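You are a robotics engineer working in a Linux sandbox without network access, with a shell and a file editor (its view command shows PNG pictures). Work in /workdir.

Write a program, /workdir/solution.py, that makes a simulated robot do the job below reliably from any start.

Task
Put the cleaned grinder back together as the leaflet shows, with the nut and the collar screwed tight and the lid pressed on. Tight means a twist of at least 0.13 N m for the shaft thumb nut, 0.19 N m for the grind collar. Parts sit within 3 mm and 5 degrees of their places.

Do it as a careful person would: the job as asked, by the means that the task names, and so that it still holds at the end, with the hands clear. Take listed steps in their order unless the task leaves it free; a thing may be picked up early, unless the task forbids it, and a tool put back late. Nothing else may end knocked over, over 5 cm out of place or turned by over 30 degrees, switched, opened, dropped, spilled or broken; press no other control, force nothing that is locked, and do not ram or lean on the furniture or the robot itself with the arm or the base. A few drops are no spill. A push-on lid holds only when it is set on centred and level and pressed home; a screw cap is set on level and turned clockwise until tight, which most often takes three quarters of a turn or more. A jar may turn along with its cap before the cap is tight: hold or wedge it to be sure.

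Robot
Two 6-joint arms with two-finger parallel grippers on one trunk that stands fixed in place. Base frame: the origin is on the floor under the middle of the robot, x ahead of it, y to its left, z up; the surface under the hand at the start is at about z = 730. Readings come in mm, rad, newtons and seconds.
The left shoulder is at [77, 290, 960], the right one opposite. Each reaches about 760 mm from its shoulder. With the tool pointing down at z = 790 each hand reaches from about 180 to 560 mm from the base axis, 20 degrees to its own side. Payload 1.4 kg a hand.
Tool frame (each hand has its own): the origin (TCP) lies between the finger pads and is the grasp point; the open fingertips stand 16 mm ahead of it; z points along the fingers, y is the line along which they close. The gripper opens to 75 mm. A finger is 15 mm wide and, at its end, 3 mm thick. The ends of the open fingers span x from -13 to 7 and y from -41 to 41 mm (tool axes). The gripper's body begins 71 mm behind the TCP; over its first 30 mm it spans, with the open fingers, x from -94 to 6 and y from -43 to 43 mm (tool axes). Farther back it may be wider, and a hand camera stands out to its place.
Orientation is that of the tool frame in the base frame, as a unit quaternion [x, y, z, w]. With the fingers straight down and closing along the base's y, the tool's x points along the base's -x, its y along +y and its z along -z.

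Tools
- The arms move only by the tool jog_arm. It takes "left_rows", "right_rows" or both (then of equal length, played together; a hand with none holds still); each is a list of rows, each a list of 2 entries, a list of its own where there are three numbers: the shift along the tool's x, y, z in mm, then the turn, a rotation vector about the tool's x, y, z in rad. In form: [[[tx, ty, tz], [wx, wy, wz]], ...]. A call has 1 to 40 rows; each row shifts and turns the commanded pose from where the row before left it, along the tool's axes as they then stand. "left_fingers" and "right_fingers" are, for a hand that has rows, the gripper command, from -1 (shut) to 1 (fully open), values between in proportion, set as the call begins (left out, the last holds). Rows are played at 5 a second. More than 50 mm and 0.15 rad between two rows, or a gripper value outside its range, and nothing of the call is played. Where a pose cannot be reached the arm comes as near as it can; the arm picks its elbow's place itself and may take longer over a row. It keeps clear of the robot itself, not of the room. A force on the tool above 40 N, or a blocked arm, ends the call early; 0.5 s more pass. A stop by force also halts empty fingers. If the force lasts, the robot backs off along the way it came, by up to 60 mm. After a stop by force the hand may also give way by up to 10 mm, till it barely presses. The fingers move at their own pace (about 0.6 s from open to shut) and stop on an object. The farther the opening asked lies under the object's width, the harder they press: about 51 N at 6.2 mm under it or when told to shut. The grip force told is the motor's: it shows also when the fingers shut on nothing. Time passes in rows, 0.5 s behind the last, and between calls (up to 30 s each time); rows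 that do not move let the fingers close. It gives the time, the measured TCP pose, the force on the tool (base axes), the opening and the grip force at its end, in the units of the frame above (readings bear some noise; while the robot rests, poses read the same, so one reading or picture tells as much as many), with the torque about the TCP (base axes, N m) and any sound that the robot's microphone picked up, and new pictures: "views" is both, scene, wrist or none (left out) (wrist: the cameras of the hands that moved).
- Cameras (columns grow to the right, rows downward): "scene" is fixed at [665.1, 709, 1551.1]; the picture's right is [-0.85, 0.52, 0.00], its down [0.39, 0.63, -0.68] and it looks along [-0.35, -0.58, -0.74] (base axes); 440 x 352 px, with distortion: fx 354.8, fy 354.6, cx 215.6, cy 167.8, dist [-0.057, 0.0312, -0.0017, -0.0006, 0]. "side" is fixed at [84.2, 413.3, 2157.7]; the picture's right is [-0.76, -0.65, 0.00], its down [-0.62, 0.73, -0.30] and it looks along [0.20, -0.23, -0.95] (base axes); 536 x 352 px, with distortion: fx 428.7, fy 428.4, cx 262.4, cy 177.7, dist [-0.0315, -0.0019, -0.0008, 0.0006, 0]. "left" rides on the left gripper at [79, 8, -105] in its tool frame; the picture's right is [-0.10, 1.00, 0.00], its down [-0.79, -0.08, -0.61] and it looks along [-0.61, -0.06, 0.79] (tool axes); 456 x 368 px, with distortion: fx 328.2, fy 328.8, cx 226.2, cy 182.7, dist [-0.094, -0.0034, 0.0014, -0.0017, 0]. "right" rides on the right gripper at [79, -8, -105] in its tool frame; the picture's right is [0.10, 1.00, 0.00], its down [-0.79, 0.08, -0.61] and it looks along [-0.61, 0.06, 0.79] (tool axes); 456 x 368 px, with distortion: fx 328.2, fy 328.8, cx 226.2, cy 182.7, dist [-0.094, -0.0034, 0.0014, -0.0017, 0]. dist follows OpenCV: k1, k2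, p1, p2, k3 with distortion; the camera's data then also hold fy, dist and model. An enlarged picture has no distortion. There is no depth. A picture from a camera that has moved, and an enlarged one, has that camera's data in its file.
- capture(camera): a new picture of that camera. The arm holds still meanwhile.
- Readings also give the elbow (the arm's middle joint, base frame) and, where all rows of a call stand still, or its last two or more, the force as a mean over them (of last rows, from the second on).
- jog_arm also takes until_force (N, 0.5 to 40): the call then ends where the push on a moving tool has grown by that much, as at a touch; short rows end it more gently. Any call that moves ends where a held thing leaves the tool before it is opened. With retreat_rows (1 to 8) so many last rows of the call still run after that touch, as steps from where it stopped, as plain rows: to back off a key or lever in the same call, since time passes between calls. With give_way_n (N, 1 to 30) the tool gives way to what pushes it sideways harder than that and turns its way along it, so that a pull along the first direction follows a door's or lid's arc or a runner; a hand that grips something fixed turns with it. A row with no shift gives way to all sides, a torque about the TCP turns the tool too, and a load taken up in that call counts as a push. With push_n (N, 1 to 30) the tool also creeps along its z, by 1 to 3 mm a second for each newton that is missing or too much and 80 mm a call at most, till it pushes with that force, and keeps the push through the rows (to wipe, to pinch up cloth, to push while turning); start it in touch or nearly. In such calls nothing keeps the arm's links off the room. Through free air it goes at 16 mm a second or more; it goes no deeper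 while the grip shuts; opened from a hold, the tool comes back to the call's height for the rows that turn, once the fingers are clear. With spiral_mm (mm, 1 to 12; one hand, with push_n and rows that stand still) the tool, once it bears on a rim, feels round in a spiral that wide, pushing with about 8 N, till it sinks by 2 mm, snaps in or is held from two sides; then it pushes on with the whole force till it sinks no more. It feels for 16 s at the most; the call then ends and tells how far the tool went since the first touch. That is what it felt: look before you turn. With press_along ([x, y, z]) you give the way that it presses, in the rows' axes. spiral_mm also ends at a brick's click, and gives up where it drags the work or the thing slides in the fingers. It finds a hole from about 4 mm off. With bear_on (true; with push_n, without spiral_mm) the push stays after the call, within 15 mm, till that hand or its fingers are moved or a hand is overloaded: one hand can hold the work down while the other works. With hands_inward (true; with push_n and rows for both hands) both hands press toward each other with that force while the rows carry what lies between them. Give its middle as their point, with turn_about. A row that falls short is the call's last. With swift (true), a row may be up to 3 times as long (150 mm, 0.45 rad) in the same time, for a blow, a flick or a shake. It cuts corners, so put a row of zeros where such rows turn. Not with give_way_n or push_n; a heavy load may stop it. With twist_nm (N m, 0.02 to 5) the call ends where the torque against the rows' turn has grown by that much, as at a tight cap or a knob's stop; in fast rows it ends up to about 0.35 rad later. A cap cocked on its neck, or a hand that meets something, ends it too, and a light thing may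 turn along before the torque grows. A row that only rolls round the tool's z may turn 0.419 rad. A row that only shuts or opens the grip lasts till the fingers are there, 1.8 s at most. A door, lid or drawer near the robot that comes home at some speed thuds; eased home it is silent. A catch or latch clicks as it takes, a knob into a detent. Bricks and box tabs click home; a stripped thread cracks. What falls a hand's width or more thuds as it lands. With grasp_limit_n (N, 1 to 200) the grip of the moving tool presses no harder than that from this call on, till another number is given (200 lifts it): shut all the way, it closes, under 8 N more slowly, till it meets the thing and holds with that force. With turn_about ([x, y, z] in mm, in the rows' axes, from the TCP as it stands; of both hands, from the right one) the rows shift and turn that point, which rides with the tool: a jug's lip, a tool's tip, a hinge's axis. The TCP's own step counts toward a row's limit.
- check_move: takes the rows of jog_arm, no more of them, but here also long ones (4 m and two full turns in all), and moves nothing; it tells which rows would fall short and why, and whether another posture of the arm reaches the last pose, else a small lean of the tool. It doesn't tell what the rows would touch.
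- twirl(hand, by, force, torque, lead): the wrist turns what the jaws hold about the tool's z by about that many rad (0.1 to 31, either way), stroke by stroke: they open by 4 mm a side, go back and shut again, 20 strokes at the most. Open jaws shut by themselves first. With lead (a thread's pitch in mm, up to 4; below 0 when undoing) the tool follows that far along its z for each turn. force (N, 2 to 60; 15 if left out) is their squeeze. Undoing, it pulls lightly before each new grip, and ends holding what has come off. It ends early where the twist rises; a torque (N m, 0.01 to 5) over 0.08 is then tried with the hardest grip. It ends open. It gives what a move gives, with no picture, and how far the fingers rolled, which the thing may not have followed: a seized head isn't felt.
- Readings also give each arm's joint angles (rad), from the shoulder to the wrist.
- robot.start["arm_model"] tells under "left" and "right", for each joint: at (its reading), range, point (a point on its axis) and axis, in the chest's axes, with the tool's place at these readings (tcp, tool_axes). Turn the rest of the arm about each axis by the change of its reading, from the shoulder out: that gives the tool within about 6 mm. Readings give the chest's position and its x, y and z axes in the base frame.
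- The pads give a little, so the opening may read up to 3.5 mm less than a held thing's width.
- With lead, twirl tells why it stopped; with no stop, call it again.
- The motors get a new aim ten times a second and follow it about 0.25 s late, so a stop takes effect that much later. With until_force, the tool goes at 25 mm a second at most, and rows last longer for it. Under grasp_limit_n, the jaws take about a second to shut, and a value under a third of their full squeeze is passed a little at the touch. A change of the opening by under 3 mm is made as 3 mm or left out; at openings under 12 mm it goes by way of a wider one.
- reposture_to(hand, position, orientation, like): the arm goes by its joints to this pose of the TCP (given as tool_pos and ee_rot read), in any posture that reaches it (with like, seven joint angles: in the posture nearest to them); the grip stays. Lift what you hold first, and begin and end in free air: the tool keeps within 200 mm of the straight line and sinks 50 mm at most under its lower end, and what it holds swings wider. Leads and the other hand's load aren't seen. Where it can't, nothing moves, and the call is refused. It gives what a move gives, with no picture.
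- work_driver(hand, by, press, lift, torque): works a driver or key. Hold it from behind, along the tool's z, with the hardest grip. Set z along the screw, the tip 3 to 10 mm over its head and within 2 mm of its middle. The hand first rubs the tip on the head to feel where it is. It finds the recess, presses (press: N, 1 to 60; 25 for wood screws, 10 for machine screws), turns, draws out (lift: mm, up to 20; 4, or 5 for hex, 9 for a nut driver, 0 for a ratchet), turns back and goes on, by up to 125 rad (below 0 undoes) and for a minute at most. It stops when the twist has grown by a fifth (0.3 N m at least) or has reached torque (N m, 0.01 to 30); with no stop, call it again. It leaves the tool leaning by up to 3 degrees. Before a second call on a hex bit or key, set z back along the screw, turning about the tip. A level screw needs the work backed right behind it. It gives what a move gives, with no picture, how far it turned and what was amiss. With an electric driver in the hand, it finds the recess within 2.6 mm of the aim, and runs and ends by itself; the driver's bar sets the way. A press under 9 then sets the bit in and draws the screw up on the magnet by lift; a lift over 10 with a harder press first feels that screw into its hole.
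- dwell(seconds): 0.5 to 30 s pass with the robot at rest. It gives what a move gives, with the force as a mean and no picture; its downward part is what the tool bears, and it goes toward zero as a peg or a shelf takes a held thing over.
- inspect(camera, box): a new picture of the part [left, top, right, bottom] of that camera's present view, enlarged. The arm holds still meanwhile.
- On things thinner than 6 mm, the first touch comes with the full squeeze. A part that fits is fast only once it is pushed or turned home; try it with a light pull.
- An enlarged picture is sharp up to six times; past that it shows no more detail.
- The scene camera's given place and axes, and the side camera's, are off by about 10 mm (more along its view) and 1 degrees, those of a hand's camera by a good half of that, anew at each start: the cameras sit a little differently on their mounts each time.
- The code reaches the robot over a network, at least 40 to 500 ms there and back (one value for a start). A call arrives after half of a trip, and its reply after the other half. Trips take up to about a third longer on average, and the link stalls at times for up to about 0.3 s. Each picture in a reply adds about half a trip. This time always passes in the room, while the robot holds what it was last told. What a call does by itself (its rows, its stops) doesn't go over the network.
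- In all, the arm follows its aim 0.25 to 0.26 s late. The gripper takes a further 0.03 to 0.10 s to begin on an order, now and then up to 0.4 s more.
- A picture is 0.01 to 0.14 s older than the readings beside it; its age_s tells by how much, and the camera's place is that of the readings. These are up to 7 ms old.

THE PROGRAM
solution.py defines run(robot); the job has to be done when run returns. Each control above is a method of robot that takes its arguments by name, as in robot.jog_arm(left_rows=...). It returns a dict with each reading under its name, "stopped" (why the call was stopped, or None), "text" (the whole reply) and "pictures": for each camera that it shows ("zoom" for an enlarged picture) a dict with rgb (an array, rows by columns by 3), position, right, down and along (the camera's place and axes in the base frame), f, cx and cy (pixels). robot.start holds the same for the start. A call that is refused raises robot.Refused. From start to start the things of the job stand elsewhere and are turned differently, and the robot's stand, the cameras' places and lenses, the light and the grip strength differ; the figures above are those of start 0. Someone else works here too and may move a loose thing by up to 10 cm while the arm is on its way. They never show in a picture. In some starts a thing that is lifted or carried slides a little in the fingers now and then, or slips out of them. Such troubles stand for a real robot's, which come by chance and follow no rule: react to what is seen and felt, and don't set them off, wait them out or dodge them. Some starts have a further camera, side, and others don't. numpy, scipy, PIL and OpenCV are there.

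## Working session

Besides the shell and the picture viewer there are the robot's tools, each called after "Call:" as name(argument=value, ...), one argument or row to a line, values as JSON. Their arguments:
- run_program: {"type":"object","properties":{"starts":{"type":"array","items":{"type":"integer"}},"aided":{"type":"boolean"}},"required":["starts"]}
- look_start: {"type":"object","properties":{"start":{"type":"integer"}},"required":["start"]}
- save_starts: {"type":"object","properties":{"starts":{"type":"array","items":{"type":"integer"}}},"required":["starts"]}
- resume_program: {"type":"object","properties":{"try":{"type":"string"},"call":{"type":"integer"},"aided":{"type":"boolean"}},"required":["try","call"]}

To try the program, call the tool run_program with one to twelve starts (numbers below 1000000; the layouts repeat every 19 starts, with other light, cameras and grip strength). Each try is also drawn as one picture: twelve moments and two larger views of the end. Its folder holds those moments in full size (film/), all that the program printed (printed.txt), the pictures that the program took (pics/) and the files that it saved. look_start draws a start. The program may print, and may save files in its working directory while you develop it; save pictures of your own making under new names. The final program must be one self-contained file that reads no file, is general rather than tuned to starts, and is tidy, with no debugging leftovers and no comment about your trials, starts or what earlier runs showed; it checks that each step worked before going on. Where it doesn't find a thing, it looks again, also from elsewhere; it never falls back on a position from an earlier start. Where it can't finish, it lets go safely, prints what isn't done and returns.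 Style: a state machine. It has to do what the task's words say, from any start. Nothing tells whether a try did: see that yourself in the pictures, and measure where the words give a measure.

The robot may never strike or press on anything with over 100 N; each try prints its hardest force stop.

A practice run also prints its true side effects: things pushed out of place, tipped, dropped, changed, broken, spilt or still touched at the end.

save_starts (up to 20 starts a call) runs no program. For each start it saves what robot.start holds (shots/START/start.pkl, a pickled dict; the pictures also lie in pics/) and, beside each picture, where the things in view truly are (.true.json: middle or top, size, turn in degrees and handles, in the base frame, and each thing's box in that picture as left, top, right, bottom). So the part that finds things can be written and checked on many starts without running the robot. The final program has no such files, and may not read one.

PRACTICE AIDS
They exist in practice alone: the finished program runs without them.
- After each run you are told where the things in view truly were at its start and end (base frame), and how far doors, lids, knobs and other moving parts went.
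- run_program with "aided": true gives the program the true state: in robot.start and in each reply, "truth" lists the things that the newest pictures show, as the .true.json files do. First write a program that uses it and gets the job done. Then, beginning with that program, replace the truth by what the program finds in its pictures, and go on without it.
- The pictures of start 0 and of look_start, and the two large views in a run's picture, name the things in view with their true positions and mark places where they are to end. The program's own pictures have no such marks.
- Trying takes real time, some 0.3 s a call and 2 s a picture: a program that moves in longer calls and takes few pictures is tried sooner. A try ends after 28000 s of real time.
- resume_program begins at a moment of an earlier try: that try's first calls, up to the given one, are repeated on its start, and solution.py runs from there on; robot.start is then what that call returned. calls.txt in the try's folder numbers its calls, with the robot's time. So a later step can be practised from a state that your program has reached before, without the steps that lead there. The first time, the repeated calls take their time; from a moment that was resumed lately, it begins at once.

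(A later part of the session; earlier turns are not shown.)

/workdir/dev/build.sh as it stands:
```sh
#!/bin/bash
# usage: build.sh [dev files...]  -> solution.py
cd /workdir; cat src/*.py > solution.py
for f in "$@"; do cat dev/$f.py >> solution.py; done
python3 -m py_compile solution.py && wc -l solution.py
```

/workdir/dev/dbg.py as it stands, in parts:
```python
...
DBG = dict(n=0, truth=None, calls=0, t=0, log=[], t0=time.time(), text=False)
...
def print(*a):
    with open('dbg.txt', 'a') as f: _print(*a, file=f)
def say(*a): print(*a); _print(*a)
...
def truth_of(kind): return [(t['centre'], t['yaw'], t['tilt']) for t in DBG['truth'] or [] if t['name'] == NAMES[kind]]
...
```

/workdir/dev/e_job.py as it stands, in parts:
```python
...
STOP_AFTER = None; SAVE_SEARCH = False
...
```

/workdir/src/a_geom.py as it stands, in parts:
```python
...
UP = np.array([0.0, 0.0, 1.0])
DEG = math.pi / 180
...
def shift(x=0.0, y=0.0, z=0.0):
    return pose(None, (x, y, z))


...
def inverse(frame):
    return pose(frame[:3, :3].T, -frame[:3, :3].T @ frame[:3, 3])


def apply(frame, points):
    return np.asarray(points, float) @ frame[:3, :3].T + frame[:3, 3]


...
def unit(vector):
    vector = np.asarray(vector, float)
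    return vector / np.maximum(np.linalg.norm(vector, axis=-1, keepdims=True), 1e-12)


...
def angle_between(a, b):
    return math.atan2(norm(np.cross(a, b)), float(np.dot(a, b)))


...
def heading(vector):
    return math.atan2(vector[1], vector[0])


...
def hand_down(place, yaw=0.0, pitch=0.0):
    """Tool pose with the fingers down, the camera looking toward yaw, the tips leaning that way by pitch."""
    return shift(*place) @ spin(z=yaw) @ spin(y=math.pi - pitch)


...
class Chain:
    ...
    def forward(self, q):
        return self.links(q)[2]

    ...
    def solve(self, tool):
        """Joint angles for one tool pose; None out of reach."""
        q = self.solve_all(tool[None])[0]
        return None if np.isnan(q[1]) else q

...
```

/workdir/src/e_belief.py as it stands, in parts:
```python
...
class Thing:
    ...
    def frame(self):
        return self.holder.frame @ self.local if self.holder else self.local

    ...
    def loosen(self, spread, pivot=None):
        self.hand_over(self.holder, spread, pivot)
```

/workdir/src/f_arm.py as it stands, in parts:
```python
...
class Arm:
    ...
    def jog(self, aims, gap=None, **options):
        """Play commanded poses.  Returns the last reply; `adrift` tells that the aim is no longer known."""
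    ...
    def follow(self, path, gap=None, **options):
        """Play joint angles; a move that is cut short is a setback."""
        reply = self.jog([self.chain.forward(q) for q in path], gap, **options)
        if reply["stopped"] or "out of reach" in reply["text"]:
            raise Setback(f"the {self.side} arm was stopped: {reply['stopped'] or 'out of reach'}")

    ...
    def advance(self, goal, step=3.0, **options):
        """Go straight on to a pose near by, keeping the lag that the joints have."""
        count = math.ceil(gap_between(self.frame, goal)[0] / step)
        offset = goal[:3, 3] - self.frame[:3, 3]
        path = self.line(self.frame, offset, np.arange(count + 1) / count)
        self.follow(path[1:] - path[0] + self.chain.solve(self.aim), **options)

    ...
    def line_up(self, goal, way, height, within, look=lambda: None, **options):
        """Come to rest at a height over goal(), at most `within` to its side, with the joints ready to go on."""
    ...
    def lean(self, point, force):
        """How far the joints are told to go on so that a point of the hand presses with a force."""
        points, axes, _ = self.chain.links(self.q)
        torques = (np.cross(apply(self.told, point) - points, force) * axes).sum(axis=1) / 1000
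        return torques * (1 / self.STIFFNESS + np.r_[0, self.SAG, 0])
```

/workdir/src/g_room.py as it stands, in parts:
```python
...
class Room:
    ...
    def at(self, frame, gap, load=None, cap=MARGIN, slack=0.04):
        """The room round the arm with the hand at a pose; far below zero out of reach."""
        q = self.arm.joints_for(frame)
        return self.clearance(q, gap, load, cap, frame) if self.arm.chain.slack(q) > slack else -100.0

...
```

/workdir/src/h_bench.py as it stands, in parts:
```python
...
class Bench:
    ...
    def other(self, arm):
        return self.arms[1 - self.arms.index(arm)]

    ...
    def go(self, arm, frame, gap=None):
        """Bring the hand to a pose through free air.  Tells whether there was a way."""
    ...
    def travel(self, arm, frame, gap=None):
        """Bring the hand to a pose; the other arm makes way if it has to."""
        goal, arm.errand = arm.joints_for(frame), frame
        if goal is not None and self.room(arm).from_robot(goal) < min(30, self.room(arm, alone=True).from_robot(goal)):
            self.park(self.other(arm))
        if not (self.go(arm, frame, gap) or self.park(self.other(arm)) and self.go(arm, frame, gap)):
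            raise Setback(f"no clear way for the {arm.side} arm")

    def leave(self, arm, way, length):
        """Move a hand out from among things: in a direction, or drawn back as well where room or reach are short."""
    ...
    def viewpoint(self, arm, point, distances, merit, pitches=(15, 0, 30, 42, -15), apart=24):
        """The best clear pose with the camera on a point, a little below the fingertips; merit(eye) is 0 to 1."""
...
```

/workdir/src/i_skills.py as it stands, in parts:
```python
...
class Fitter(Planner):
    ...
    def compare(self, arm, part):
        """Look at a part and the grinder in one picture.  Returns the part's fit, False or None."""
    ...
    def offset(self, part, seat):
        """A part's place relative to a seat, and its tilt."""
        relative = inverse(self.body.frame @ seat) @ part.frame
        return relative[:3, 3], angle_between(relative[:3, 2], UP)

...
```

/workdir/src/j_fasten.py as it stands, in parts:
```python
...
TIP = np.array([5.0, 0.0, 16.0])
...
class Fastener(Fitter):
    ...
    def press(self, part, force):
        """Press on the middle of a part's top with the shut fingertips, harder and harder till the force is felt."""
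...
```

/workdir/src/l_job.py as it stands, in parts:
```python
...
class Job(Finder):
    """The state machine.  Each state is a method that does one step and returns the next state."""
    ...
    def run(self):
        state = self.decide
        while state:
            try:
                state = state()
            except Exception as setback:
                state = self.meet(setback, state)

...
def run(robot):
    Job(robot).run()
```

```bash
cd /workdir; cat src/h_bench.py src/e_belief.py; cat dev/dbg.py dev/e_common.py dev/e_job.py
```

```text
# ---------------------------------------------------------------- the bench: looking and travelling

class Bench:
    """Both arms, the things on the table, and what the hand cameras tell about them.

    While things are missing, the arms stay above them: `unknown` is how far they may rise over the board.
    """

    SHARPEST = 6.5

    def __init__(self, robot):
        self.robot, self.belief = robot, Belief()
        self.arms = [Arm(robot, side, self.belief) for side in ("left", "right")]
        self.things, self.unknown = [], 0
        for arm in self.arms:
            self.calibrate(arm, robot.start["pictures"][arm.side])

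    def other(self, arm):
        return self.arms[1 - self.arms.index(arm)]

    def add(self, kind, frame, spread):
        self.things.append(Thing(self.belief, kind, frame, spread))
        return self.things[-1]

    def room(self, arm, skip=(), also=(), alone=False):
        other = self.other(arm)
        placed = [(thing.shape, thing.frame) for thing in self.things if thing is not arm.load and thing not in skip]
        if self.unknown:
            placed.append((SHAPES["unseen"], shift(z=BOARD + self.unknown)))
        return Room(arm, placed + list(also), None if alone else other.balls(other.q))

    def go(self, arm, frame, gap=None):
        """Bring the hand to a pose through free air.  Tells whether there was a way."""
        arm.regain()
        goal, room = arm.joints_for(frame), self.room(arm)
        if arm.chain.slack(goal) < 0:
            raise Setback(f"the {arm.side} arm cannot reach there")
        for path in itertools.islice(room.routes(goal, max(gap or 0, arm.gap), arm.load_balls()), 0, 24, 3):
            path = arm.paced(path)
            if min(room.from_robot(q) for q in path) > 32 or not arm.objection(path):
                arm.bias = arm.sway = np.zeros(3)
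                arm.follow(path, gap)
                return True
        return False

    def park(self, arm):
        return gap_between(arm.frame, arm.home)[0] > 30 and self.go(arm, arm.home)

    def travel(self, arm, frame, gap=None):
        """Bring the hand to a pose; the other arm makes way if it has to."""
        goal, arm.errand = arm.joints_for(frame), frame
        if goal is not None and self.room(arm).from_robot(goal) < min(30, self.room(arm, alone=True).from_robot(goal)):
            self.park(self.other(arm))
        if not (self.go(arm, frame, gap) or self.park(self.other(arm)) and self.go(arm, frame, gap)):
            raise Setback(f"no clear way for the {arm.side} arm")

    def leave(self, arm, way, length):
        """Move a hand out from among things: in a direction, or drawn back as well where room or reach are short."""
        room, balls, choices = self.room(arm), hand_balls(round(arm.gap)), []
        for k, back in enumerate((0, 0.7, 2, 10)):
            offset = length * unit(way - back * arm.frame[:3, 2])
            frames = [shift(*(share * offset)) @ arm.frame for share in np.linspace(0, 1, 12)]
            if arm.chain.slack(arm.joints_for(frames[-1])) > 0:
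                spaces = room.spaces(frames, balls, 0.1)
                choices.append((max(spaces[0] - spaces.min() - 1, 0), k, offset))
        if choices:
            arm.slide(min(choices)[2])

    # Pictures

    def snap(self, arm, points=None, spare=0.0):
        """A picture from a hand, enlarged so that it just holds these points with some millimetres to spare."""
        lens = arm.lens
        size, middle = np.array(lens["rgb"].shape[1::-1]), np.array([lens["cx"], lens["cy"]])
        box = np.r_[0, 0, size]
        if points is not None:
            local = apply(inverse(arm.camera.frame), points)
            depth = max(float(np.median(local[:, 2])), 50.0)
            flat = np.clip(local[:, :2] / np.maximum(local[:, 2:], 20), -0.8, 0.8)
            uv = middle + lens["f"] * flat * (1 + lens["dist"][0] * (flat ** 2).sum(axis=1, keepdims=True))
            low, high = uv.min(axis=0) - spare * lens["f"] / depth, uv.max(axis=0) + spare * lens["f"] / depth
            low, high = np.clip(low, 0, size), np.clip(high, 0, size)
            half = size / 2 * min(1, max(((high - low) / size).max(), lens["f"] / depth / self.SHARPEST, 1 / 6))
            centre = np.clip((low + high) / 2, half, size - half)
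            box = np.r_[centre - half, centre + half]
        picture = self.robot.inspect(camera=arm.side, box=np.round(box).astype(int).tolist())["pictures"]["zoom"]
        arm.note(camera_frame(picture) @ inverse(arm.camera.anchor))
        return View(picture, arm.camera.frame)

    def panorama(self, arm):
        """All that a hand's camera sees, twice as sharp: four enlarged pictures put together."""
        lens = arm.lens
        size = np.array(lens["rgb"].shape[1::-1])
        whole = dict(f=2 * lens["f"], cx=2 * lens["cx"], cy=2 * lens["cy"], rgb=np.zeros((*2 * size[::-1], 3), np.uint8))
        for corner in itertools.product((0, 0.48), repeat=2):
            box = np.r_[size * corner, size * np.add(corner, 0.52)]
            tile = self.robot.inspect(camera=arm.side, box=np.round(box).astype(int).tolist())["pictures"]["zoom"]
            scale = whole["f"] / tile["f"]
            warp = np.array([(scale, 0, whole["cx"] - scale * tile["cx"]), (0, scale, whole["cy"] - scale * tile["cy"])])
            layer = cv2.warpAffine(np.maximum(tile["rgb"], 1), warp, tuple(2 * size), None, cv2.INTER_CUBIC,
                                   cv2.BORDER_REPLICATE)
            inside = cv2.warpAffine(np.ones(size[::-1], np.uint8), warp, tuple(2 * size), None, cv2.INTER_NEAREST) > 0
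            shared = inside & (whole["rgb"][..., 1] > 40)
            gain = np.median(whole["rgb"][shared] / np.maximum(layer[shared], 1), axis=0) if shared.sum() > 500 else 1
            whole["rgb"][inside] = np.clip(layer[inside] * gain, 0, 255)
        arm.note(camera_frame(tile) @ inverse(arm.camera.anchor))
        return View({**tile, **whole}, arm.camera.frame)

    def covers(self, but=None, hands=None):
        """What may hide a thing, as (shape, pose, margin)."""
        things = [(thing.shape, thing.frame, 0.3) for thing in self.things if thing is not but and thing.kind != "board"]
        hands = [(hand_shape(round(arm.gap)), arm.frame, 0.8) for arm in (self.arms if hands is None else hands)]
        return things + hands + [STAND]

    def looks(self, view, camera, thing, covers):
        """The shape that a thing shows.  A grip draws the rubber bellows in; the hand's own camera tells how far."""
        arm = thing.holder
        if thing.kind != "bellows" or arm not in self.arms:
            return thing.shape
        pads = inverse(thing.local) @ shift(*PAD)
        if camera is arm.camera:
            arm.squash = max(np.arange(0.6, 1.01, 0.02), key=lambda share: refine(
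                view, Squashed(thing.shape, pads, share), thing.frame, [1.5] * 3 + [0.04] * 3, None, covers, (8, 4, 2, 1.1)).score)
        return Squashed(thing.shape, pads, arm.squash)

    def fit(self, view, camera, thing, shape=None, covers=None, sketch=None):
        """Find a thing near where it is expected and take that in; a sketch of its outline may lead the way.

        Returns the fit; False if it is not found, None if it does not show from there.
        A spring's outline is trusted less, as each coil looks like the next.
        """
        view.frame, coiled = camera.frame, thing.kind == "spring"
        covers = self.covers(thing) if covers is None else covers
        shape, frame = shape or self.looks(view, camera, thing, covers), thing.frame
        points = view.edges(shape, frame, covers)[0]
        if len(points) < 12:
            return None
        centre, size = points.mean(axis=0), 2 * norm(points.std(axis=0))
        ray = centre - apply(inverse(frame), view.eye)
        noise = variance([0.1] * 3 + [0.001 + 0.25 / size] * 3, centre)
        noise[:3, :3] += np.outer(ray, ray) * (0.003 if thing.kind in ("body", "fingers") else 0.004 + 0.2 / size) ** 2
        frame, cov = thing.apparent(ray), self.belief.doubt(thing, camera, ray) + noise
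        there = adjoint(shift(*-centre))[:3]
        there, along = there @ cov @ there.T, unit(ray)
        across = np.eye(3) - np.outer(along, along)
        reach, depth = 3 * math.sqrt(np.linalg.eigvalsh(across @ there @ across)[-1]), math.sqrt(along @ there @ along)
        depths = (0, -1.3 * depth, 1.3 * depth) if depth * size * view.scale(frame[:3, 3]) ** 2 > 4 * view.f else (0,)
        guesses = [frame @ shift(*(along * d)) @ turn for d in depths
                   for turn in variants(shape, cov, centre * (0, 0, 1) if shape.period < TURN else centre)]
        starts, stiffness = [frame], np.linalg.inv(cov)
        if sketch:
            starts += [refine(sketch, shape, frame, stiffness, frame, covers, (first, 14, 8, 4, 2.5)).frame for first in (20, 45)]
        elif reach * view.scale(apply(frame, centre)) > 4 or len(guesses) > 1:
            guesses = [guesses[i] for i in RANDOM.permutation(len(guesses))[:150]]
            starts += search(view, shape, guesses, reach, covers, keep=3 + len(guesses) // 15)
        fits = [refine(view, shape, start, stiffness, frame, covers) for start in starts]
        misses = [untwist(inverse(frame) @ fit.frame) for fit in fits]
        merits = [fit.score - (0.012 if coiled else 0.004) * miss @ stiffness @ miss for fit, miss in zip(fits, misses)]
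        best = fits[int(np.argmax(merits))]
        if max(merits) < max(0.38 if coiled else 0.45, 0.16 + 2 / math.sqrt(best.count + 1)):
            return False
        self.belief.observe(thing, camera, ray, inverse(view.frame) @ best.frame, best.info, noise * (9 if coiled else 1))
        return best

    def calibrate(self, arm, picture):
        """Learn where the camera sits from the fingers that it sees."""
        return self.fit(View(picture), arm.camera, arm.fingers, hand_shape(round(arm.gap, 1)), ())

    def sight(self, arm, things, points=None, spare=6.0):
        """Look at things, and tell for each whether it was found."""
        if points is None:
            points = np.vstack([apply(thing.frame, thing.shape.points) for thing in things])
        spread = max(math.sqrt(np.diag(self.belief.doubt(thing, arm.camera))[:3].max()) for thing in things)
        view = self.snap(arm, points, spare + 2.5 * spread)
        return [self.fit(view, arm.camera, thing) for thing in things]

    def showing(self, points, eye, but=None, hands=()):
        """The share of these points that no thing and none of these hands hides from a place."""
        return 1 - hidden_by(self.covers(but, hands), points, eye).mean()

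    def in_sight(self, arm, thing):
        """Whether enough of a thing should show to a hand's camera."""
        points = apply(thing.frame, probes(thing.shape)[::3, :3])
        local = apply(inverse(arm.camera.frame), points)
        inside = (np.abs(local[:, :2]) < local[:, 2:] * (0.66, 0.53)).all(axis=1)
        return inside.mean() > 0.5 and inside.mean() * self.showing(points[inside], arm.camera.frame[:3, 3], thing, self.arms) > 0.35

    def viewpoint(self, arm, point, distances, merit, pitches=(15, 0, 30, 42, -15), apart=24):
        """The best clear pose with the camera on a point, a little below the fingertips; merit(eye) is 0 to 1."""
        room, radial = self.room(arm), heading(point - arm.chain.base)
        choices = sorted((0.12 * i + 0.04 * k + 0.1 * abs(yaw), distance, pitch, radial + yaw)
                         for i, distance in enumerate(distances) for k, pitch in enumerate(pitches)
                         for yaw in np.arange(-90, 91, 15) * DEG)
        best, most = None, -0.3
        for cost, distance, pitch, yaw in choices:
            if 1 - cost <= most:
                break
            frame = hand_down(point, yaw, pitch * DEG) @ shift(*-apply(arm.camera.local, distance * unit((0, -0.2, 1))))
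            if room.at(frame, arm.gap, arm.load_balls(), 25) >= 24 and room.from_robot(arm.joints_for(frame)) > apart:
                worth = merit(apply(frame, arm.camera.local[:3, 3]))
                if worth > 0.2 and worth - cost > most:
                    best, most = frame, worth - cost
        return best

    def face(self, arm, thing):
        """Bring a hand's camera where a thing shows well, from another side than now.  Tells whether it got there."""
        points, side = apply(thing.frame, probes(thing.shape)[::4, :3]), arm.camera.frame[:3, 3] - thing.middle
        frame = self.viewpoint(arm, thing.middle, (190, 250, 330), lambda eye: min(1, 1.5 * self.showing(points, eye, thing))
                               * min(1, 0.5 + 1.5 * angle_between(eye - thing.middle, side)))
        if frame is None:
            return False
        try:
            self.travel(arm, frame, 75)
        except Setback:
            return False
        return True


# ---------------------------------------------------------------- what is known, and how well

def adjoint(frame):
    """Takes a small shift and turn in a frame's own axes to those of the frame that it is given in."""
    turn, place = frame[:3, :3], frame[:3, 3]
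    result = np.zeros((6, 6))
    result[:3, :3] = result[3:, 3:] = turn
    result[:3, 3:] = np.cross(place, turn.T).T
    return result


def untwist(frame):
    return np.r_[frame[:3, 3], rotvec(frame)]


def variance(spread, pivot=None):
    """Covariance from spreads; those of a pose may be given for turns about a point, or in the axes of a frame."""
    cov = np.diag(np.square(np.asarray(spread, float)))
    if pivot is None:
        return cov
    change = adjoint(pivot if np.ndim(pivot) == 2 else shift(*pivot))
    return change @ cov @ change.T


class Belief:
    """One Kalman filter over the errors of both arms and cameras and the poses of all things."""

    def __init__(self):
        self.mean, self.cov = np.zeros(0), np.zeros((0, 0))

    def add(self, mean, spread):
        span = slice(len(self.mean), len(self.mean) + len(mean))
        self.mean, self.cov = np.r_[self.mean, mean], linalg.block_diag(self.cov, variance(spread))
        return span

    def rewrite(self, span, jacobian, noise):
        """The errors in a span become this mix of the present ones, with some fresh noise."""
        cross = jacobian @ self.cov
        own = cross @ jacobian.T + noise
        self.cov[span], self.cov[:, span] = cross, cross.T
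        self.cov[span, span] = own

    def fade(self, span, kept, spread):
        """A drifting error keeps only a share of itself."""
        self.mean[span] *= kept
        self.rewrite(span, kept * np.eye(len(self.mean))[span], (1 - kept ** 2) * variance(spread))

    def constrain(self, jacobian, miss, spread):
        """Learn that a mix of the errors should grow by `miss`."""
        cross = jacobian @ self.cov
        gain = np.linalg.solve(cross @ jacobian.T + variance(spread), cross).T
        self.mean = self.mean + gain @ miss
        self.cov = self.cov - gain @ cross

    def doubt(self, thing, origin, ray=np.zeros(3)):
< truncated lines 276-289 >
        self.cov = (cov + cov.T) / 2


class Thing:
    """Something with an uncertain pose, in the room or fixed to a holder.

    Its model may be a little too large or too small, so that it seems farther or nearer than it is.
    """

    def __init__(self, belief, kind, local, spread, holder=None):
        self.belief, self.kind, self.anchor, self.holder = belief, kind, local, holder
        self.span = belief.add(np.zeros(6), spread)
        self.size = belief.add([0], [0.002 + 0.3 / norm(self.shape.high - self.shape.low) if kind in SHAPES else 0.001])

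    @property
    def shape(self):
        return SHAPES[self.kind]

    @property
    def local(self):
        return self.anchor @ twist(self.belief.mean[self.span])

    @property
    def frame(self):
        return self.holder.frame @ self.local if self.holder else self.local

    @property
    def middle(self):
        return apply(self.frame, (self.shape.low + self.shape.high) / 2)

    def apparent(self, ray):
        """The pose that it seems to have to a camera whose ray to it, in its own axes, is this one."""
        return self.frame @ shift(*(ray * self.belief.mean[self.size]))

    def jacobian(self):
        """How the pose, in its own axes, depends on the filter's errors."""
        result = np.eye(len(self.belief.mean))[self.span]
        return result + adjoint(inverse(self.local)) @ self.holder.jacobian() if self.holder else result

    def jacobian_from(self, origin, ray=np.zeros(3)):
        result = self.jacobian()
        result[:3, self.size] = ray[:, None]
        return result - adjoint(inverse(self.frame) @ origin.frame) @ origin.jacobian() if origin else result

    def put(self, frame, spread, holder=None, pivot=None):
        """Forget the old pose for this one."""
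        self.holder, self.anchor = holder, inverse(holder.frame) @ frame if holder else frame
        self.belief.mean[self.span] = 0
        self.belief.rewrite(self.span, np.zeros((6, len(self.belief.mean))), variance(spread, pivot))

    def hand_over(self, holder, spread, pivot=None):
        """From now on it is fixed to another holder; it may have shifted by `spread` meanwhile."""
        frame, jacobian = self.frame, self.jacobian_from(holder)
        self.holder, self.anchor = holder, inverse(holder.frame) @ frame if holder else frame
        self.belief.mean[self.span] = 0
        self.belief.rewrite(self.span, jacobian, variance(spread, pivot))

    def loosen(self, spread, pivot=None):
        self.hand_over(self.holder, spread, pivot)

# ======== debugging hooks (not part of the final program)
import pickle, time, os, traceback
np.set_printoptions(precision=2, suppress=True, linewidth=200)
NAMES = {"body": "blue grinder body", "cup": "catch cup", "chute": "grinder chute", "sweeper": "brass sweeper", "cone": "cone burr", "spacer": "white spacer", "nut": "shaft thumb nut", "spring": "carrier spring", "carrier": "red burr carrier", "ring": "ring burr", "collar": "grind collar", "guard": "orange bean guard", "hopper": "blue hopper", "bellows": "rubber bellows", "lid": "walnut bellows lid"}
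DBG = dict(n=0, truth=None, calls=0, t=0, log=[], t0=time.time(), text=False)
_print = print
def print(*a):
    with open('dbg.txt', 'a') as f: _print(*a, file=f)
def say(*a): print(*a); _print(*a)
class Spy:
    def __init__(s, r): s._r = r; s.start = r.start; s.Refused = r.Refused; DBG['truth'] = r.start.get('truth'); DBG['last'] = r.start
    def __getattr__(s, name):
        f = getattr(s._r, name)
        def call(**k):
            DBG['calls'] += 1
            o = f(**k); DBG['t'] = o.get('time', DBG['t']); DBG['last'] = o
            if o.get('truth'): DBG['truth'] = o['truth']
            extra = [l for l in o['text'].split('\n') if l.strip() and not l.startswith(('left_', 'right_', 'chest', 'time', 'picture', 'truth', 'left joints allow', 'right joints allow'))]
            if name not in ('inspect', 'capture', 'check_move') and (extra and DBG['text'] or o.get('stopped') or any(w in o['text'] for w in ('sound', 'reach', 'thud', 'click', 'crack'))):
                print('   [%d %s]' % (DBG['calls'], name), ' | '.join(extra)[:400], 'STOP:%s' % o['stopped'] if o.get('stopped') else '')
            return o
        return call
def stamp(): return '[c%d t%.0f r%.0f]' % (DBG['calls'], DBG['t'], time.time() - DBG['t0'])
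def truth_err(thing):
    if not DBG['truth'] or thing.kind not in NAMES: return ''
    ts = [t for t in DBG['truth'] if t['name'] == NAMES[thing.kind]]
    if not ts: return 'no truth'
    m = apply(thing.frame, (38.7, 0, 87)) if thing.kind == 'body' else thing.middle
    t = min(ts, key=lambda t: norm(m - t['centre']))
    return 'err %s tilt %.1f/%s' % (np.round(m - t['centre'], 1), angle_between(thing.frame[:3, 2], UP) / DEG, t.get('tilt'))
def jpg(v):
    if not hasattr(v, 'jpg'): v.jpg = cv2.imencode('.jpg', v.rgb, [1, 96])[1]
    return v.jpg
def mark(view, shape, frame, covers, colour):
    if not hasattr(view, 'canvas'):
        view.canvas = cv2.resize(np.ascontiguousarray(view.rgb[..., ::-1]), None, fx=1.5, fy=1.5, interpolation=cv2.INTER_CUBIC); DBG['n'] += 1; view.n = DBG['n']; view.label = ''
    p, _ = view.edges(shape, frame, covers)
    for u in view.project(apply(frame, p)): cv2.circle(view.canvas, tuple(((u + 0.5) * 24 - 8).astype(int)), 12, colour, -1, cv2.LINE_AA, 4)
def flush(view, label):
    view.label += ' ' + label
    im = np.ascontiguousarray(view.canvas[::-1, ::-1] if getattr(view, 'flip', True) else view.canvas).copy(); cv2.putText(im, '%d%s' % (view.n, view.label), (3, 20), 0, 0.7, (0, 255, 255), 2)
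    os.makedirs('dbg', exist_ok=True); cv2.imwrite('dbg/%03d.jpg' % view.n, im, [1, 90])
_fit = Bench.fit
def fit_dbg(self, view, camera, thing, shape=None, covers=None, **k):
    if hasattr(view, "hands") or thing.kind == "board": return _fit(self, view, camera, thing, shape, covers, **k)
    before = thing.frame; rel0 = inverse(camera.frame) @ before
    r = _fit(self, view, camera, thing, shape, covers, **k)
    view.frame = camera.frame
    mark(view, shape or thing.shape, thing.frame, self.covers(thing) if covers is None else covers, (0, 255, 0) if r else (0, 0, 255))
    flush(view, '%s:%s' % (thing.kind, '%.2f' % r.score if r else 'X'))
    c = (shape or thing.shape).points.mean(axis=0) if thing.kind != 'body' else np.array([0, 0, 150.])
    d = apply(inverse(camera.frame) @ thing.frame, c) - apply(rel0, c)
    print('   pic%d %s %s %s moved(cam) %s %s' % (view.n, getattr(camera.holder, 'side', 'scene')[0], thing.kind, '%.2f/%d' % (r.score, r.count) if r else 'FAIL', np.round(d, 1), truth_err(thing)))
    DBG['log'].append(dict(n=view.n, kind=thing.kind, pic=dict(jpg=jpg(view), f=view.f, cx=view.middle[0], cy=view.middle[1], position=view.eye.copy(), right=view.frame[:3, 0], down=view.frame[:3, 1], along=view.frame[:3, 2]), frame=thing.frame, ok=bool(r), hands=[(a.gap, a.frame) for a in self.arms], things=[(t.kind, t.frame) for t in self.things], truth=DBG['truth']))
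    return r
Bench.fit = fit_dbg
def shot(bench, arm, points=None, spare=10, label='shot'):
    v = bench.snap(arm, points, spare); mark(v, Shape(), np.eye(4), (), (0, 0, 0)); flush(v, label); print('   pic%d %s' % (v.n, label))
    DBG['log'].append(dict(n=v.n, kind=label, pic=dict(jpg=jpg(v), f=v.f, cx=v.middle[0], cy=v.middle[1], position=v.eye.copy(), right=v.frame[:3, 0], down=v.frame[:3, 1], along=v.frame[:3, 2]), hands=[(a.gap, a.frame) for a in bench.arms], things=[(t.kind, t.frame) for t in bench.things], truth=DBG['truth']))
    return v
def save_log(): pickle.dump(DBG['log'], open('log.pkl', 'wb'))
def from_truth(bench, truth):
    out = {}
    for t in truth:
        kind = [k for k, n in NAMES.items() if n == t['name']]
        if not kind: continue
        kind = kind[0]; S = SHAPES[kind]; tl = 0.002 if t['tilt'] < 1 else 0.3
        if kind == 'body': F = shift(*t['centre']) @ spin(z=(t['yaw'] - 90) * DEG) @ shift(-38.7, 0, -87); sp = [5, 5, .3 if t['tilt'] < 1 else 5, tl / 3, tl / 3, 0.03]
        else:
            F = shift(*t['centre']) @ spin(z=t['yaw'] * DEG) @ shift(z=-(S.low[2] + S.high[2]) / 2); sp = [4, 4, .3 if t['tilt'] < 1 else 3, tl, tl, 0.5]
        th = bench.add(kind, F, sp); out.setdefault(kind, []).append(th)
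        if kind == 'spacer' and abs(t['centre'][2] - 750) < 1: out['board'] = [bench.add('board', shift(t['centre'][0] + 20, t['centre'][1] - 375, 740), [3, 3, .1, .001, .001, .01])]
    return out
def traced(cls, name, show):
    f = getattr(cls, name)
    def g(self, *a, **k):
        t = time.process_time(); r = f(self, *a, **k); x = show(self, r, time.process_time() - t, *a, **k)
        if x is not None: print('   ' + name, x)
        return r
    setattr(cls, name, g)
traced(Arm, 'glide', lambda s, r, t, goal, way, gain, **k: 'miss %s bias %s' % (goal[:3, 3] - s.frame[:3, 3], s.bias))
traced(Arm, 'advance', lambda s, r, t, goal, *a, **k: 'miss %s' % (goal[:3, 3] - s.frame[:3, 3]))
traced(Arm, 'wiggle', lambda s, r, t, goal, *a, **k: 'miss %s' % (goal[:3, 3] - s.frame[:3, 3]))
traced(Arm, 'settle', lambda s, r, t, goal, *a, **k: 'miss %s bias %s' % (goal[:3, 3] - s.frame[:3, 3], s.bias))
traced(Arm, 'grip', lambda s, r, t, *a, **k: '%s -> %.1f read-aim %s' % (a, s.gap, s.told[:3, 3] - s.aim[:3, 3]))
def once(x):
    if x != DBG.get('once'): DBG['once'] = x; return x
traced(Fitter, 'offset', lambda s, r, t, *a: once('%s tilt %.1f' % (r[0], r[1] / DEG)))
traced(Planner, 'plan_grasp', lambda s, g, t, part, F, *a: None if norm(F - part.frame) > 1e-6 else '%.1fs %s' % (t, g and (g.arm.side, round(float(g.cost), 2), float(g.width), float(g.opening), 'pitch %.0f/%.0f' % (angle_between((F @ g.local)[:3, 2], -UP) / DEG, angle_between(g.local[:3, 2], -UP) / DEG), 'pad %s' % apply(g.local, PAD))))
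class Pk(pickle.Pickler):
    def persistent_id(s, o): return 'robot' if isinstance(o, Spy) else (('trunk' if o is SHAPES['trunk'] else 'hand') + '!') if isinstance(o, Shape) else o.__name__ if isinstance(o, type) and globals().get(o.__name__) is o else None
def checkpoint(b, tag):
    with open('cp_%s.pkl' % tag, 'wb') as f: Pk(f).dump(b)
    say('CHECKPOINT', tag, 'call', DBG['calls'], stamp())
def restore(robot, path):
    class U(pickle.Unpickler):
        def persistent_load(s, p): return robot if p == 'robot' else SHAPES['trunk'] if p == 'trunk!' else hand_shape(0) if p == 'hand!' else globals()[p]
    return U(open(path, 'rb')).load()
traced(Fastener, 'lag', lambda s, r, t, arm: once('%.2f F %s gap %.1f' % (r / DEG, arm.force, arm.gap)))
traced(Fastener, 'plan_strokes', lambda s, r, t, part: '%.1fs %s pitch %.0f range %.2f' % (t, r[0].side, angle_between(r[1][:3, 2], -UP) / DEG, r[2][0] - r[2][1]))
traced(Fastener, 'turn', lambda s, r, t, arm, part, local, angles, heights, *a, **k: '%s %s %s pad %s bias %s %s' % (np.array(angles), np.array(heights), a, apply(inverse(s.body.frame) @ arm.frame, PAD), arm.bias, truth_of(part.kind)))
def truth_of(kind): return [(t['centre'], t['yaw'], t['tilt']) for t in DBG['truth'] or [] if t['name'] == NAMES[kind]]
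traced(Arm, 'lean', lambda s, r, t, point, force: 'ask %s F %s z %.1f' % (force, s.force, s.frame[2, 3]) if point is TIP else None)
traced(Fastener, 'press', lambda s, r, t, *a: 'done')
traced(Planner, 'plan_tug', lambda s, r, t, *a: '%s %.1fs' % (r, t))
traced(Planner, 'stages', lambda s, r, t, *a: '%s %.1fs' % ({tuple(np.round(k, 1).tolist()): v[0] for k, v in r.items()}, t))
traced(Fitter, 'set_down', lambda s, r, t, part: 'at %s up %s %.1fs' % (part.middle, part.frame[2, :3], t))

LIMIT = 600
class Timeout(BaseException): pass
def watchdog(seconds):
    import threading, signal, sys
    def hard():
        print('WATCHDOG hard exit'); sys.stdout.flush(); os._exit(3)
    t = threading.Timer(seconds + 60, hard); t.daemon = True; t.start()
    try:
        def h(*a): raise Timeout()
        signal.signal(signal.SIGALRM, h); signal.alarm(int(seconds))
    except ValueError: print('no alarm')
    return t
def run(robot):
    t = watchdog(LIMIT); robot = Spy(robot)
    try: work(robot)
    except (Exception, Timeout): print(traceback.format_exc()); say(traceback.format_exc().split('\n')[-2][:200])
    save_log(); say(stamp()); t.cancel()

LIMIT = 5400
STOP_AFTER = None; SAVE_SEARCH = False
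traced(Finder, 'locate', lambda s, f, t, kind, *a: '%s %.2f shown %.1f at %s %.1fs' % (kind, f.merit, f.shown, f.place, t))
traced(Finder, 'peer', lambda s, v, t, place, *a: '%s %s %s' % (place, v and v.arm.side, stamp()))
traced(Fitter, 'misfit', lambda s, r, t, part: '%.2f true %s' % (r, true_rel(s, part.kind)))
traced(Fitter, 'confirm', lambda s, r, t, *a: '%s' % r)
ALL = {}
_pan = Bench.panorama
def pan(self, arm):
    v = _pan(self, arm); DBG['pan'] = DBG.get('pan', 0) + 1; os.makedirs('pan', exist_ok=True)
    cv2.imwrite('pan/%02d.jpg' % DBG['pan'], v.rgb[::-1, ::-1, ::-1], [1, 92])
    return v
Bench.panorama = pan
def true_rel(b, kind):
    T = DBG['truth'] or []
    for t in T:
        if t['name'] == NAMES['body']: DBG['tb'] = t
    tb = DBG.get('tb')
    if not tb: return ''
    R = spin(z=(tb['yaw'] - 90) * DEG)[:3, :3] if tb['tilt'] < 1 else b.body.frame[:3, :3]; S = SHAPES[kind]
    return [(np.round((np.array(t['centre']) - tb['centre']) @ R + (38.7, 0, 87 - (S.low[2] + S.high[2]) / 2), 1).tolist(), t['tilt']) for t in T if t['name'] == NAMES[kind] and norm(np.subtract(t['centre'], tb['centre'])[:2]) < 90]
def dump(b, path):
    try:
        with open(path, 'wb') as h: Pk(h).dump(b)
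    except Exception as e: print('DUMP FAILED', e)
def staged(name):
    f = getattr(Job, name)
    def g(self):
        print('== %s %s %s' % (name, self.part and self.part.kind, stamp()))
        if name == 'choose':
            dump(self, 'cp_%02d.pkl' % len(self.done))
            print('CHECKPOINT', len(self.done), 'call', DBG['calls'] + DBG.get('base', 0))
            if STOP_AFTER is not None and len(self.done) >= STOP_AFTER: return None
        if name == 'search' and not self.part and SAVE_SEARCH:
            dump(self, 'search.pkl')
        if name in ('give_up', 'finish'): say(name, len(self.done), stamp())
        return f(self)
    setattr(Job, name, g)
for name in 'look_over search choose fetch draw_out lay_aside seat check tighten press_lid verify recover give_up finish'.split(): staged(name)
_meet = Job.meet
def meet(self, setback, state):
    say('! %s: %s %s' % (self.part and self.part.kind, str(setback)[:90], stamp())); print(''.join(traceback.format_tb(setback.__traceback__)[2:][-3:])[:700])
    DBG['sb'] = DBG.get('sb', 0) + 1
    if DBG['sb'] < 25:
        dump(self, 'sb_%02d.pkl' % DBG['sb'])
    print('SETBACK', DBG['sb'], 'call', DBG['calls'] + DBG.get('base', 0))
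    return _meet(self, setback, state)
traced(Arm, 'objection', lambda s, r, t, path: '%s %s' % (s.side, r[:120]) if r else None)
traced(Bench, 'go', lambda s, r, t, arm, *a: '%s %s %.1fs' % (arm.side, r, t) if t > 3 or not r else None)
Job.meet = meet
def work(robot): Job(robot).run()
```

```bash
cd /workdir; cp dev/x.py dev/x_lidboard.py; cat dev/lg.py; for s in 3 9 11; do echo "--- $s"; python3 dev/lg.py 042_start$s '== press_lid' 22 | cut -c1-200; done
```

```text
import sys,glob,re
run,pat=sys.argv[1],sys.argv[2] if len(sys.argv)>2 else ''
f=sorted(glob.glob('/workdir/runs/%s'%run))[-1]+'/dbg.txt'; L=open(f).read().split('\n')
if pat:
    i=next(k for k,l in enumerate(L) if re.search(pat,l)); n=int(sys.argv[3]) if len(sys.argv)>3 else 60
    L=L[i+min(n,0):i+max(n,1)]
for l in L:
    if re.search(r'pic\d+ . (body|fingers) 0\.',l): continue
    l=re.sub(r'\s+',' ',l).replace('[ ','[').replace('moved(cam)','mv').replace('np.float64','')
    l=re.sub(r'(-?\d+\.\d)\d+',r'\1',l) if not re.search('pic|misfit|locate|lag',l) else l
    print(l[:190])
--- 3
== press_lid lid [c897 t1291 r2225]
 glide miss [0.4 0.1 0.2] bias [0.3 0.1 0.1]
 pic195 l body FAIL mv [0. 0. 0.] err [1.2 -0.2 0.5] tilt 4.0/4
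 pic195 l hopper 0.89/143 mv [0.1 -1. -0.6] err [1.9 0.9 0.7] tilt 4.3/4
 pic195 l bellows 0.90/192 mv [0.2 0.3 -0.2] err [0.9 -0.4 0.8] tilt 3.9/4
 pic195 l lid 0.66/389 mv [0.1 0.1 -0.2] no truth
 glide miss [-0.9 -1.4 -0.4 ] bias [-0.1 -0.6 -0.0]
 advance miss [-0.0 -1.2 -2.8]
 lean ask [1.2 0.1 -13.9] F [0.4 0.1 1.7] z 1016.9
 lean ask [2.6 -0.3 -27.8] F [-0.5 -0.7 14.7] z 1014.0
 lean ask [2.8 -0.4 -33.1] F [-2. -0.2 26.6] z 1007.9
 lean ask [1.6 1.5 -35.3] F [-3.5 1.9 29.8] z 1007.2
 press done
== verify lid [c910 t1317 r2272]
 pic196 l body FAIL mv [0. 0. 0.] err [1. -0.1 0.5] tilt 4.0/4
 pic196 l hopper 0.89/173 mv [-0.6 -0.7 -0.4] err [1.8 0.9 0.8] tilt 4.3/4
 pic196 l bellows 0.87/228 mv [0.1 -0.1 -0.1] err [0.8 -0.3 0.7] tilt 3.9/4
 pic196 l lid 0.68/408 mv [-0.1 -0.2 -0.2] no truth
 confirm True
 offset [-0.0 0.9 2.1] tilt 0.7
 misfit 0.34 true []
The lid is in its place.
--- 9
== press_lid lid [c1051 t1575 r2284]
 glide miss [-0.6 0.0 1.9] bias [-0.5 0.0 1.5]
 pic213 r body FAIL mv [0. 0. 0.] err [-7.8 -3.8 0.6] tilt 0.3/0
 pic213 r hopper 0.76/150 mv [-0.9 0. -0.3] err [-6.3 -2.5 1.2] tilt 0.3/0
 pic213 r bellows 0.83/211 mv [-0.1 0.2 -0.6] err [-6.5 -1.9 1. ] tilt 0.1/0
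 pic213 r lid 0.69/372 mv [0.1 0.1 -0.2] err [-6. -2.9 1.5] tilt 0.6/0
 advance miss [0.3 -0.4 -3.9]
 lean ask [0.9 -0.0 -13.9] F [1.7 -0.1 3.1] z 1020.2
 lean ask [1.9 -0.5 -27.9] F [1.2 -0.6 14.6] z 1015.3
 lean ask [3.3 0.3 -33.9] F [1.2 0.9 26. ] z 1007.7
 press done
== verify lid [c1060 t1592 r2334]
 pic214 l body FAIL mv [0. 0. 0.] err [-7.7 -4. 0.6] tilt 0.3/0
 pic214 l hopper 0.76/48 mv [0. 0. -0.] err [-6.4 -2.6 1.2] tilt 0.3/0
 pic214 l bellows 0.63/169 mv [-0. 0. -0.] err [-6.6 -1.9 1.1] tilt 0.1/0
 pic214 l lid 0.73/326 mv [0.1 -1.1 0.2] err [-6.9 -1.8 1.3] tilt 0.5/0
 pic215 r body FAIL mv [0. 0. 0.] err [-7.8 -3.9 0.6] tilt 0.3/0
 pic215 r hopper 0.75/102 mv [-0.3 -0.2 -0.4] err [-6.4 -2.6 1.2] tilt 0.3/0
 pic215 r bellows 0.80/169 mv [-0.1 -0. -0.4] err [-6.6 -2. 1. ] tilt 0.1/0
 pic215 r lid 0.66/399 mv [-0.3 0.2 -0.1] err [-6.7 -2. 1.3] tilt 0.7/0
 confirm True
 offset [-0.0 0.3 0.2] tilt 0.9
--- 11
== press_lid lid [c1044 t1505 r2314]
 glide miss [0.5 0.2 0.9] bias [0.4 0.2 0.7]
 pic210 l body FAIL mv [0. 0. 0.] err [-3. -0.3 0.1] tilt 0.0/0
 pic210 l hopper 0.89/109 mv [-0. 0.6 -0. ] err [-2.5 -0.1 0.9] tilt 0.4/0
 pic210 l bellows 0.85/192 mv [0.2 0.1 -0.4] err [-2.5 -0.8 1. ] tilt 0.1/0
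 pic210 l lid 0.71/370 mv [-0.2 -0.3 0.2] no truth
 advance miss [0.3 0.3 -3.2]
 lean ask [0.4 -0.7 -13.9] F [1. -1.5 3.1] z 1019.3
 lean ask [0.1 -0.9 -27.9] F [-0.4 -0.3 15.1] z 1015.9
 lean ask [0.9 -0.9 -33.5] F [0.8 0. 26.4] z 1006.4
 press done
== verify lid [c1055 t1527 r2362]
 pic211 l body FAIL mv [0. 0. 0.] err [-3. -0.3 0.1] tilt 0.0/0
 pic211 l hopper 0.82/52 mv [-0.1 0.1 -0.2] err [-2.5 -0.1 1. ] tilt 0.4/0
 pic211 l bellows 0.81/165 mv [0.1 -0. -0.3] err [-2.5 -0.8 1. ] tilt 0.1/0
 pic211 l lid 0.69/395 mv [-0. -0.3 -0.1] no truth
 confirm True
 offset [0.3 -0.1 1.8] tilt 0.7
 misfit 0.17 true []
The lid is in its place.
== choose None [c1056 t1527 r2363]
CHECKPOINT 16 call 1056
```

```bash
cd /workdir; ls runs | tail -15; grep -h "ask\|after\|hover" runs/*043*/printed.txt | cut -c1-200 | head -40
```

```text
041_start2
042_start11
042_start13
042_start14
042_start16
042_start17
042_start18
042_start3
042_start6
042_start8
042_start9
043_start11
043_start14
043_start16
043_start3
hover F [-0.2 -0.5  0.8] handz 802.8 lid [0.28 0.16 1.59] tilt 0.7 true [] [759.0]
ask 8 F [ 1.1  0.1 10.8] handz 791.6 lid [0.32 0.2  1.26] tilt 0.6 true [] [759.0]
ask 14 F [ 0.8  1.  14.7] handz 789.7 lid [ 0.17 -0.02  0.21] tilt 0.6 true [] [759.0]
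ask 20 F [-0.5 -0.1 20. ] handz 788.7 lid [ 0.15 -0.15  0.18] tilt 0.6 true [] [759.0]
ask 26 F [-0.3  0.5 26.5] handz 787.1 lid [ 0.19 -0.22  0.09] tilt 0.6 true [] [759.0]
ask 32 F [ 0.8  0.8 31.5] handz 782.3 lid [ 0.27 -0.24 -0.  ] tilt 0.6 true [] [759.0]
ask 37 F [ 0.7  0.3 36.1] handz 781.5 lid [ 0.32 -0.3  -0.09] tilt 0.6 true [] [759.0]
after [ 0.7  0.3 36.1] F [ 2.8  1.2 -0.1] handz 821.1 lid [ 0.28 -0.35  0.07] tilt 0.5 true [] [759.0]
hover F [ 0.5 -1.2  0.8] handz 803.1 lid [-0.    0.15  0.97] tilt 0.4 true [] [759.0]
ask 8 F [ 0.2  0.3 10.8] handz 792.8 lid [0.18 0.07 0.74] tilt 0.2 true [] [759.0]
ask 14 F [-0.2  0.4 15.5] handz 790.7 lid [0.23 0.05 0.25] tilt 0.2 true [] [759.0]
ask 20 F [ 0.1 -0.3 21.6] handz 790.0 lid [0.27 0.   0.2 ] tilt 0.2 true [] [759.0]
ask 26 F [-1.1  0.4 26.9] handz 788.1 lid [0.25 0.   0.26] tilt 0.2 true [] [759.0]
ask 32 F [-0.2 -0.4 31.4] handz 783.0 lid [0.28 0.03 0.29] tilt 0.2 true [] [759.0]
ask 37 F [ 0.  -0.9 37.6] handz 782.6 lid [0.34 0.03 0.24] tilt 0.2 true [] [759.0]
after [ 0.  -0.9 37.6] F [-1.7 -0.7 -1.5] handz 822.1 lid [0.05 0.15 0.65] tilt 0.2 true [] [759.0]
hover F [1.7 0.7 0.9] handz 803.7 lid [0.45 0.1  0.51] tilt 0.4 true [783.0] [759.0]
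ask 8 F [-3.1 -0.9 10.3] handz 792.4 lid [0.77 0.22 0.24] tilt 0.5 true [783.0] [759.0]
ask 14 F [-1.8 -0.2 17.2] handz 789.9 lid [ 0.18  0.43 -0.3 ] tilt 0.5 true [782.0] [759.0]
ask 20 F [-1.  -1.1 21.6] handz 788.1 lid [ 0.18  0.19 -0.1 ] tilt 0.5 true [782.0] [759.0]
ask 26 F [-0.9 -0.7 27.7] handz 780.1 lid [ 0.19 -0.02 -0.14] tilt 0.5 true [782.0] [759.0]
ask 32 F [-3.6 -1.6 32.1] handz 778.9 lid [ 0.37 -0.21 -0.24] tilt 0.5 true [782.0] [759.0]
ask 37 F [-1.8 -0.8 37.7] handz 777.7 lid [ 0.38 -0.36 -0.28] tilt 0.5 true [782.0] [759.0]
after [-1.8 -0.8 37.7] F [-3.4 -1.4 -1.3] handz 820.4 lid [-0.01 -0.46  0.16] tilt 0.5 true [782.0] [759.0]
hover F [ 0.6 -0.2 -0.3] handz 803.1 lid [-0.18  0.39  1.71] tilt 0.4 true [] [759.0]
ask 8 F [-1.  -1.   9.3] handz 792.7 lid [0.12 0.37 0.43] tilt 0.5 true [] [759.0]
ask 14 F [ 1.1 -0.5 17. ] handz 792.4 lid [0.21 0.33 0.43] tilt 0.5 true [] [759.0]
ask 20 F [-2.6 -0.2 21.6] handz 792.0 lid [0.25 0.31 0.46] tilt 0.5 true [] [759.0]
ask 26 F [-2.9  0.1 28.4] handz 791.7 lid [0.36 0.31 0.39] tilt 0.5 true [] [759.0]
ask 32 F [-1.2 -1.2 33.5] handz 786.9 lid [0.32 0.31 0.36] tilt 0.5 true [] [759.0]
ask 37 F [-3.9 -1.  38.1] handz 786.7 lid [0.45 0.28 0.27] tilt 0.5 true [] [759.0]
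after [-3.9 -1.  38.1] F [ 0.2  0.2 -1. ] handz 822.0 lid [0.1  0.35 0.61] tilt 0.5 true [] [759.0]
```

```bash
cd /workdir; cat > dev/x.py <<'EOF'

LIMIT = 2400; STOP_AFTER = None; SAVE_SEARCH = False
def lid_test(b):
    bell, lid = (next(p for p in b.parts if p.kind == k) for k in ('bellows', 'lid'))
    ghost = b.body; seat = shift(z=242.2); way = ghost.frame[:3, 2]
    def tell(tag, arm, cam):
        lid.loosen((.5, .5, 3, .02, .02, .01)); bell.loosen((.5, .5, 1, .01, .01, .01)); b.compare(cam, lid)
        rel = inverse(bell.frame @ shift(z=33)) @ lid.frame
        say('%s F %s handz %.1f lid-bell %s tilt %.1f bell %s true %s %s' % (tag, arm.force, apply(arm.frame, TIP)[2], rel[:3, 3], angle_between(rel[:3, 2], UP) / DEG, b.offset(bell, shift(z=209.2))[0], [t[0][2] for t in truth_of('lid')], [t[0][2] for t in truth_of('bellows')]))
        return rel[2, 3]
    def approach(dx, dy):
        top, choices = apply(lid.local, (0, 0, 18)) + (dx, dy, 0), []
        for arm, pitch in itertools.product(b.arms, np.arange(5, 65, 5) * DEG):
            local = hand_down(top, heading(-apply(inverse(ghost.frame), arm.chain.base)), pitch) @ shift(*-TIP)
            room = b.room(arm, [lid], alone=True)
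            if all(room.at(shift(*(h * way)) @ ghost.frame @ local, 0, slack=0.1) > 3 for h in (-5, 32)): choices.append((pitch, arm.side == 'left', arm, local))
        _, _, arm, local = min(choices)
        b.travel(arm, shift(*(32 * way)) @ ghost.frame @ local, 0)
        w = b.other(arm)
        if not DBG.get('posted'):
            fr = b.viewpoint(w, lid.middle, (250, 300, 350), lambda eye: float(np.clip(1.6 - 2 * unit(eye - lid.middle)[2], 0.3, 1)), (45, 35, 55, 25), 45)
            DBG['posted'] = fr is not None and b.go(w, fr, 75)
        arm.line_up(lambda: ghost.frame @ local, way, 10, 1.5, lambda: b.compare(arm, lid))
        cam = w if DBG['posted'] else arm
        h = tell('hover', arm, cam)
        arm.advance(shift(*(-3 * way)) @ ghost.frame @ local)
        return arm, cam
    def steps(arm, cam, forces, look=True):
        touch = arm.chain.solve(arm.aim)
        for f in forces:
            path = np.linspace(arm.chain.solve(arm.aim), touch + arm.lean(TIP, -f * way), 6)[[1, 2, 3, 4, 5, 5, 5]]
            arm.jog([arm.chain.forward(q) for q in path])
            if look: tell('ask %d' % f, arm, cam)
            if arm.adrift or arm.force[2] > 35: break
        F = arm.force
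        if not arm.adrift: arm.follow(np.linspace(arm.chain.solve(arm.aim), touch, 10)[1:])
        b.leave(arm, way, 30)
        return tell('after %s' % F, arm, cam)
    try: b.press(lid, 30)
    except Setback as e: say(e)
    if steps(*approach(0, 0), (8, 14, 20, 26, 32, 37, 41, 44)) < 0.7: return
    arm, cam = approach(0, 0)
    r = arm.jog([arm.aim] * 25, push_n=30); tell('push_n', arm, cam); print(r['text']); b.leave(arm, way, 40)
    if tell('after push_n', arm, cam) < 0.7: return
    for d in ((16, 0), (-16, 0), (0, 16), (0, -16)):
        if steps(*approach(*d), (14, 28, 36), False) < 0.7: return
class Short(Job):
    def choose(self):
        self.done += [p for p in self.parts if p.kind not in ('collar', 'hopper', 'bellows', 'lid') and p not in self.done]
        return Job.choose(self)
    def press_lid(self):
        try: lid_test(self)
        except Exception: say(traceback.format_exc()[-300:])
        return None
def work(robot): Short(robot).run()
EOF
dev/build.sh dbg e_common e_job x
```

```text
3131 solution.py
```

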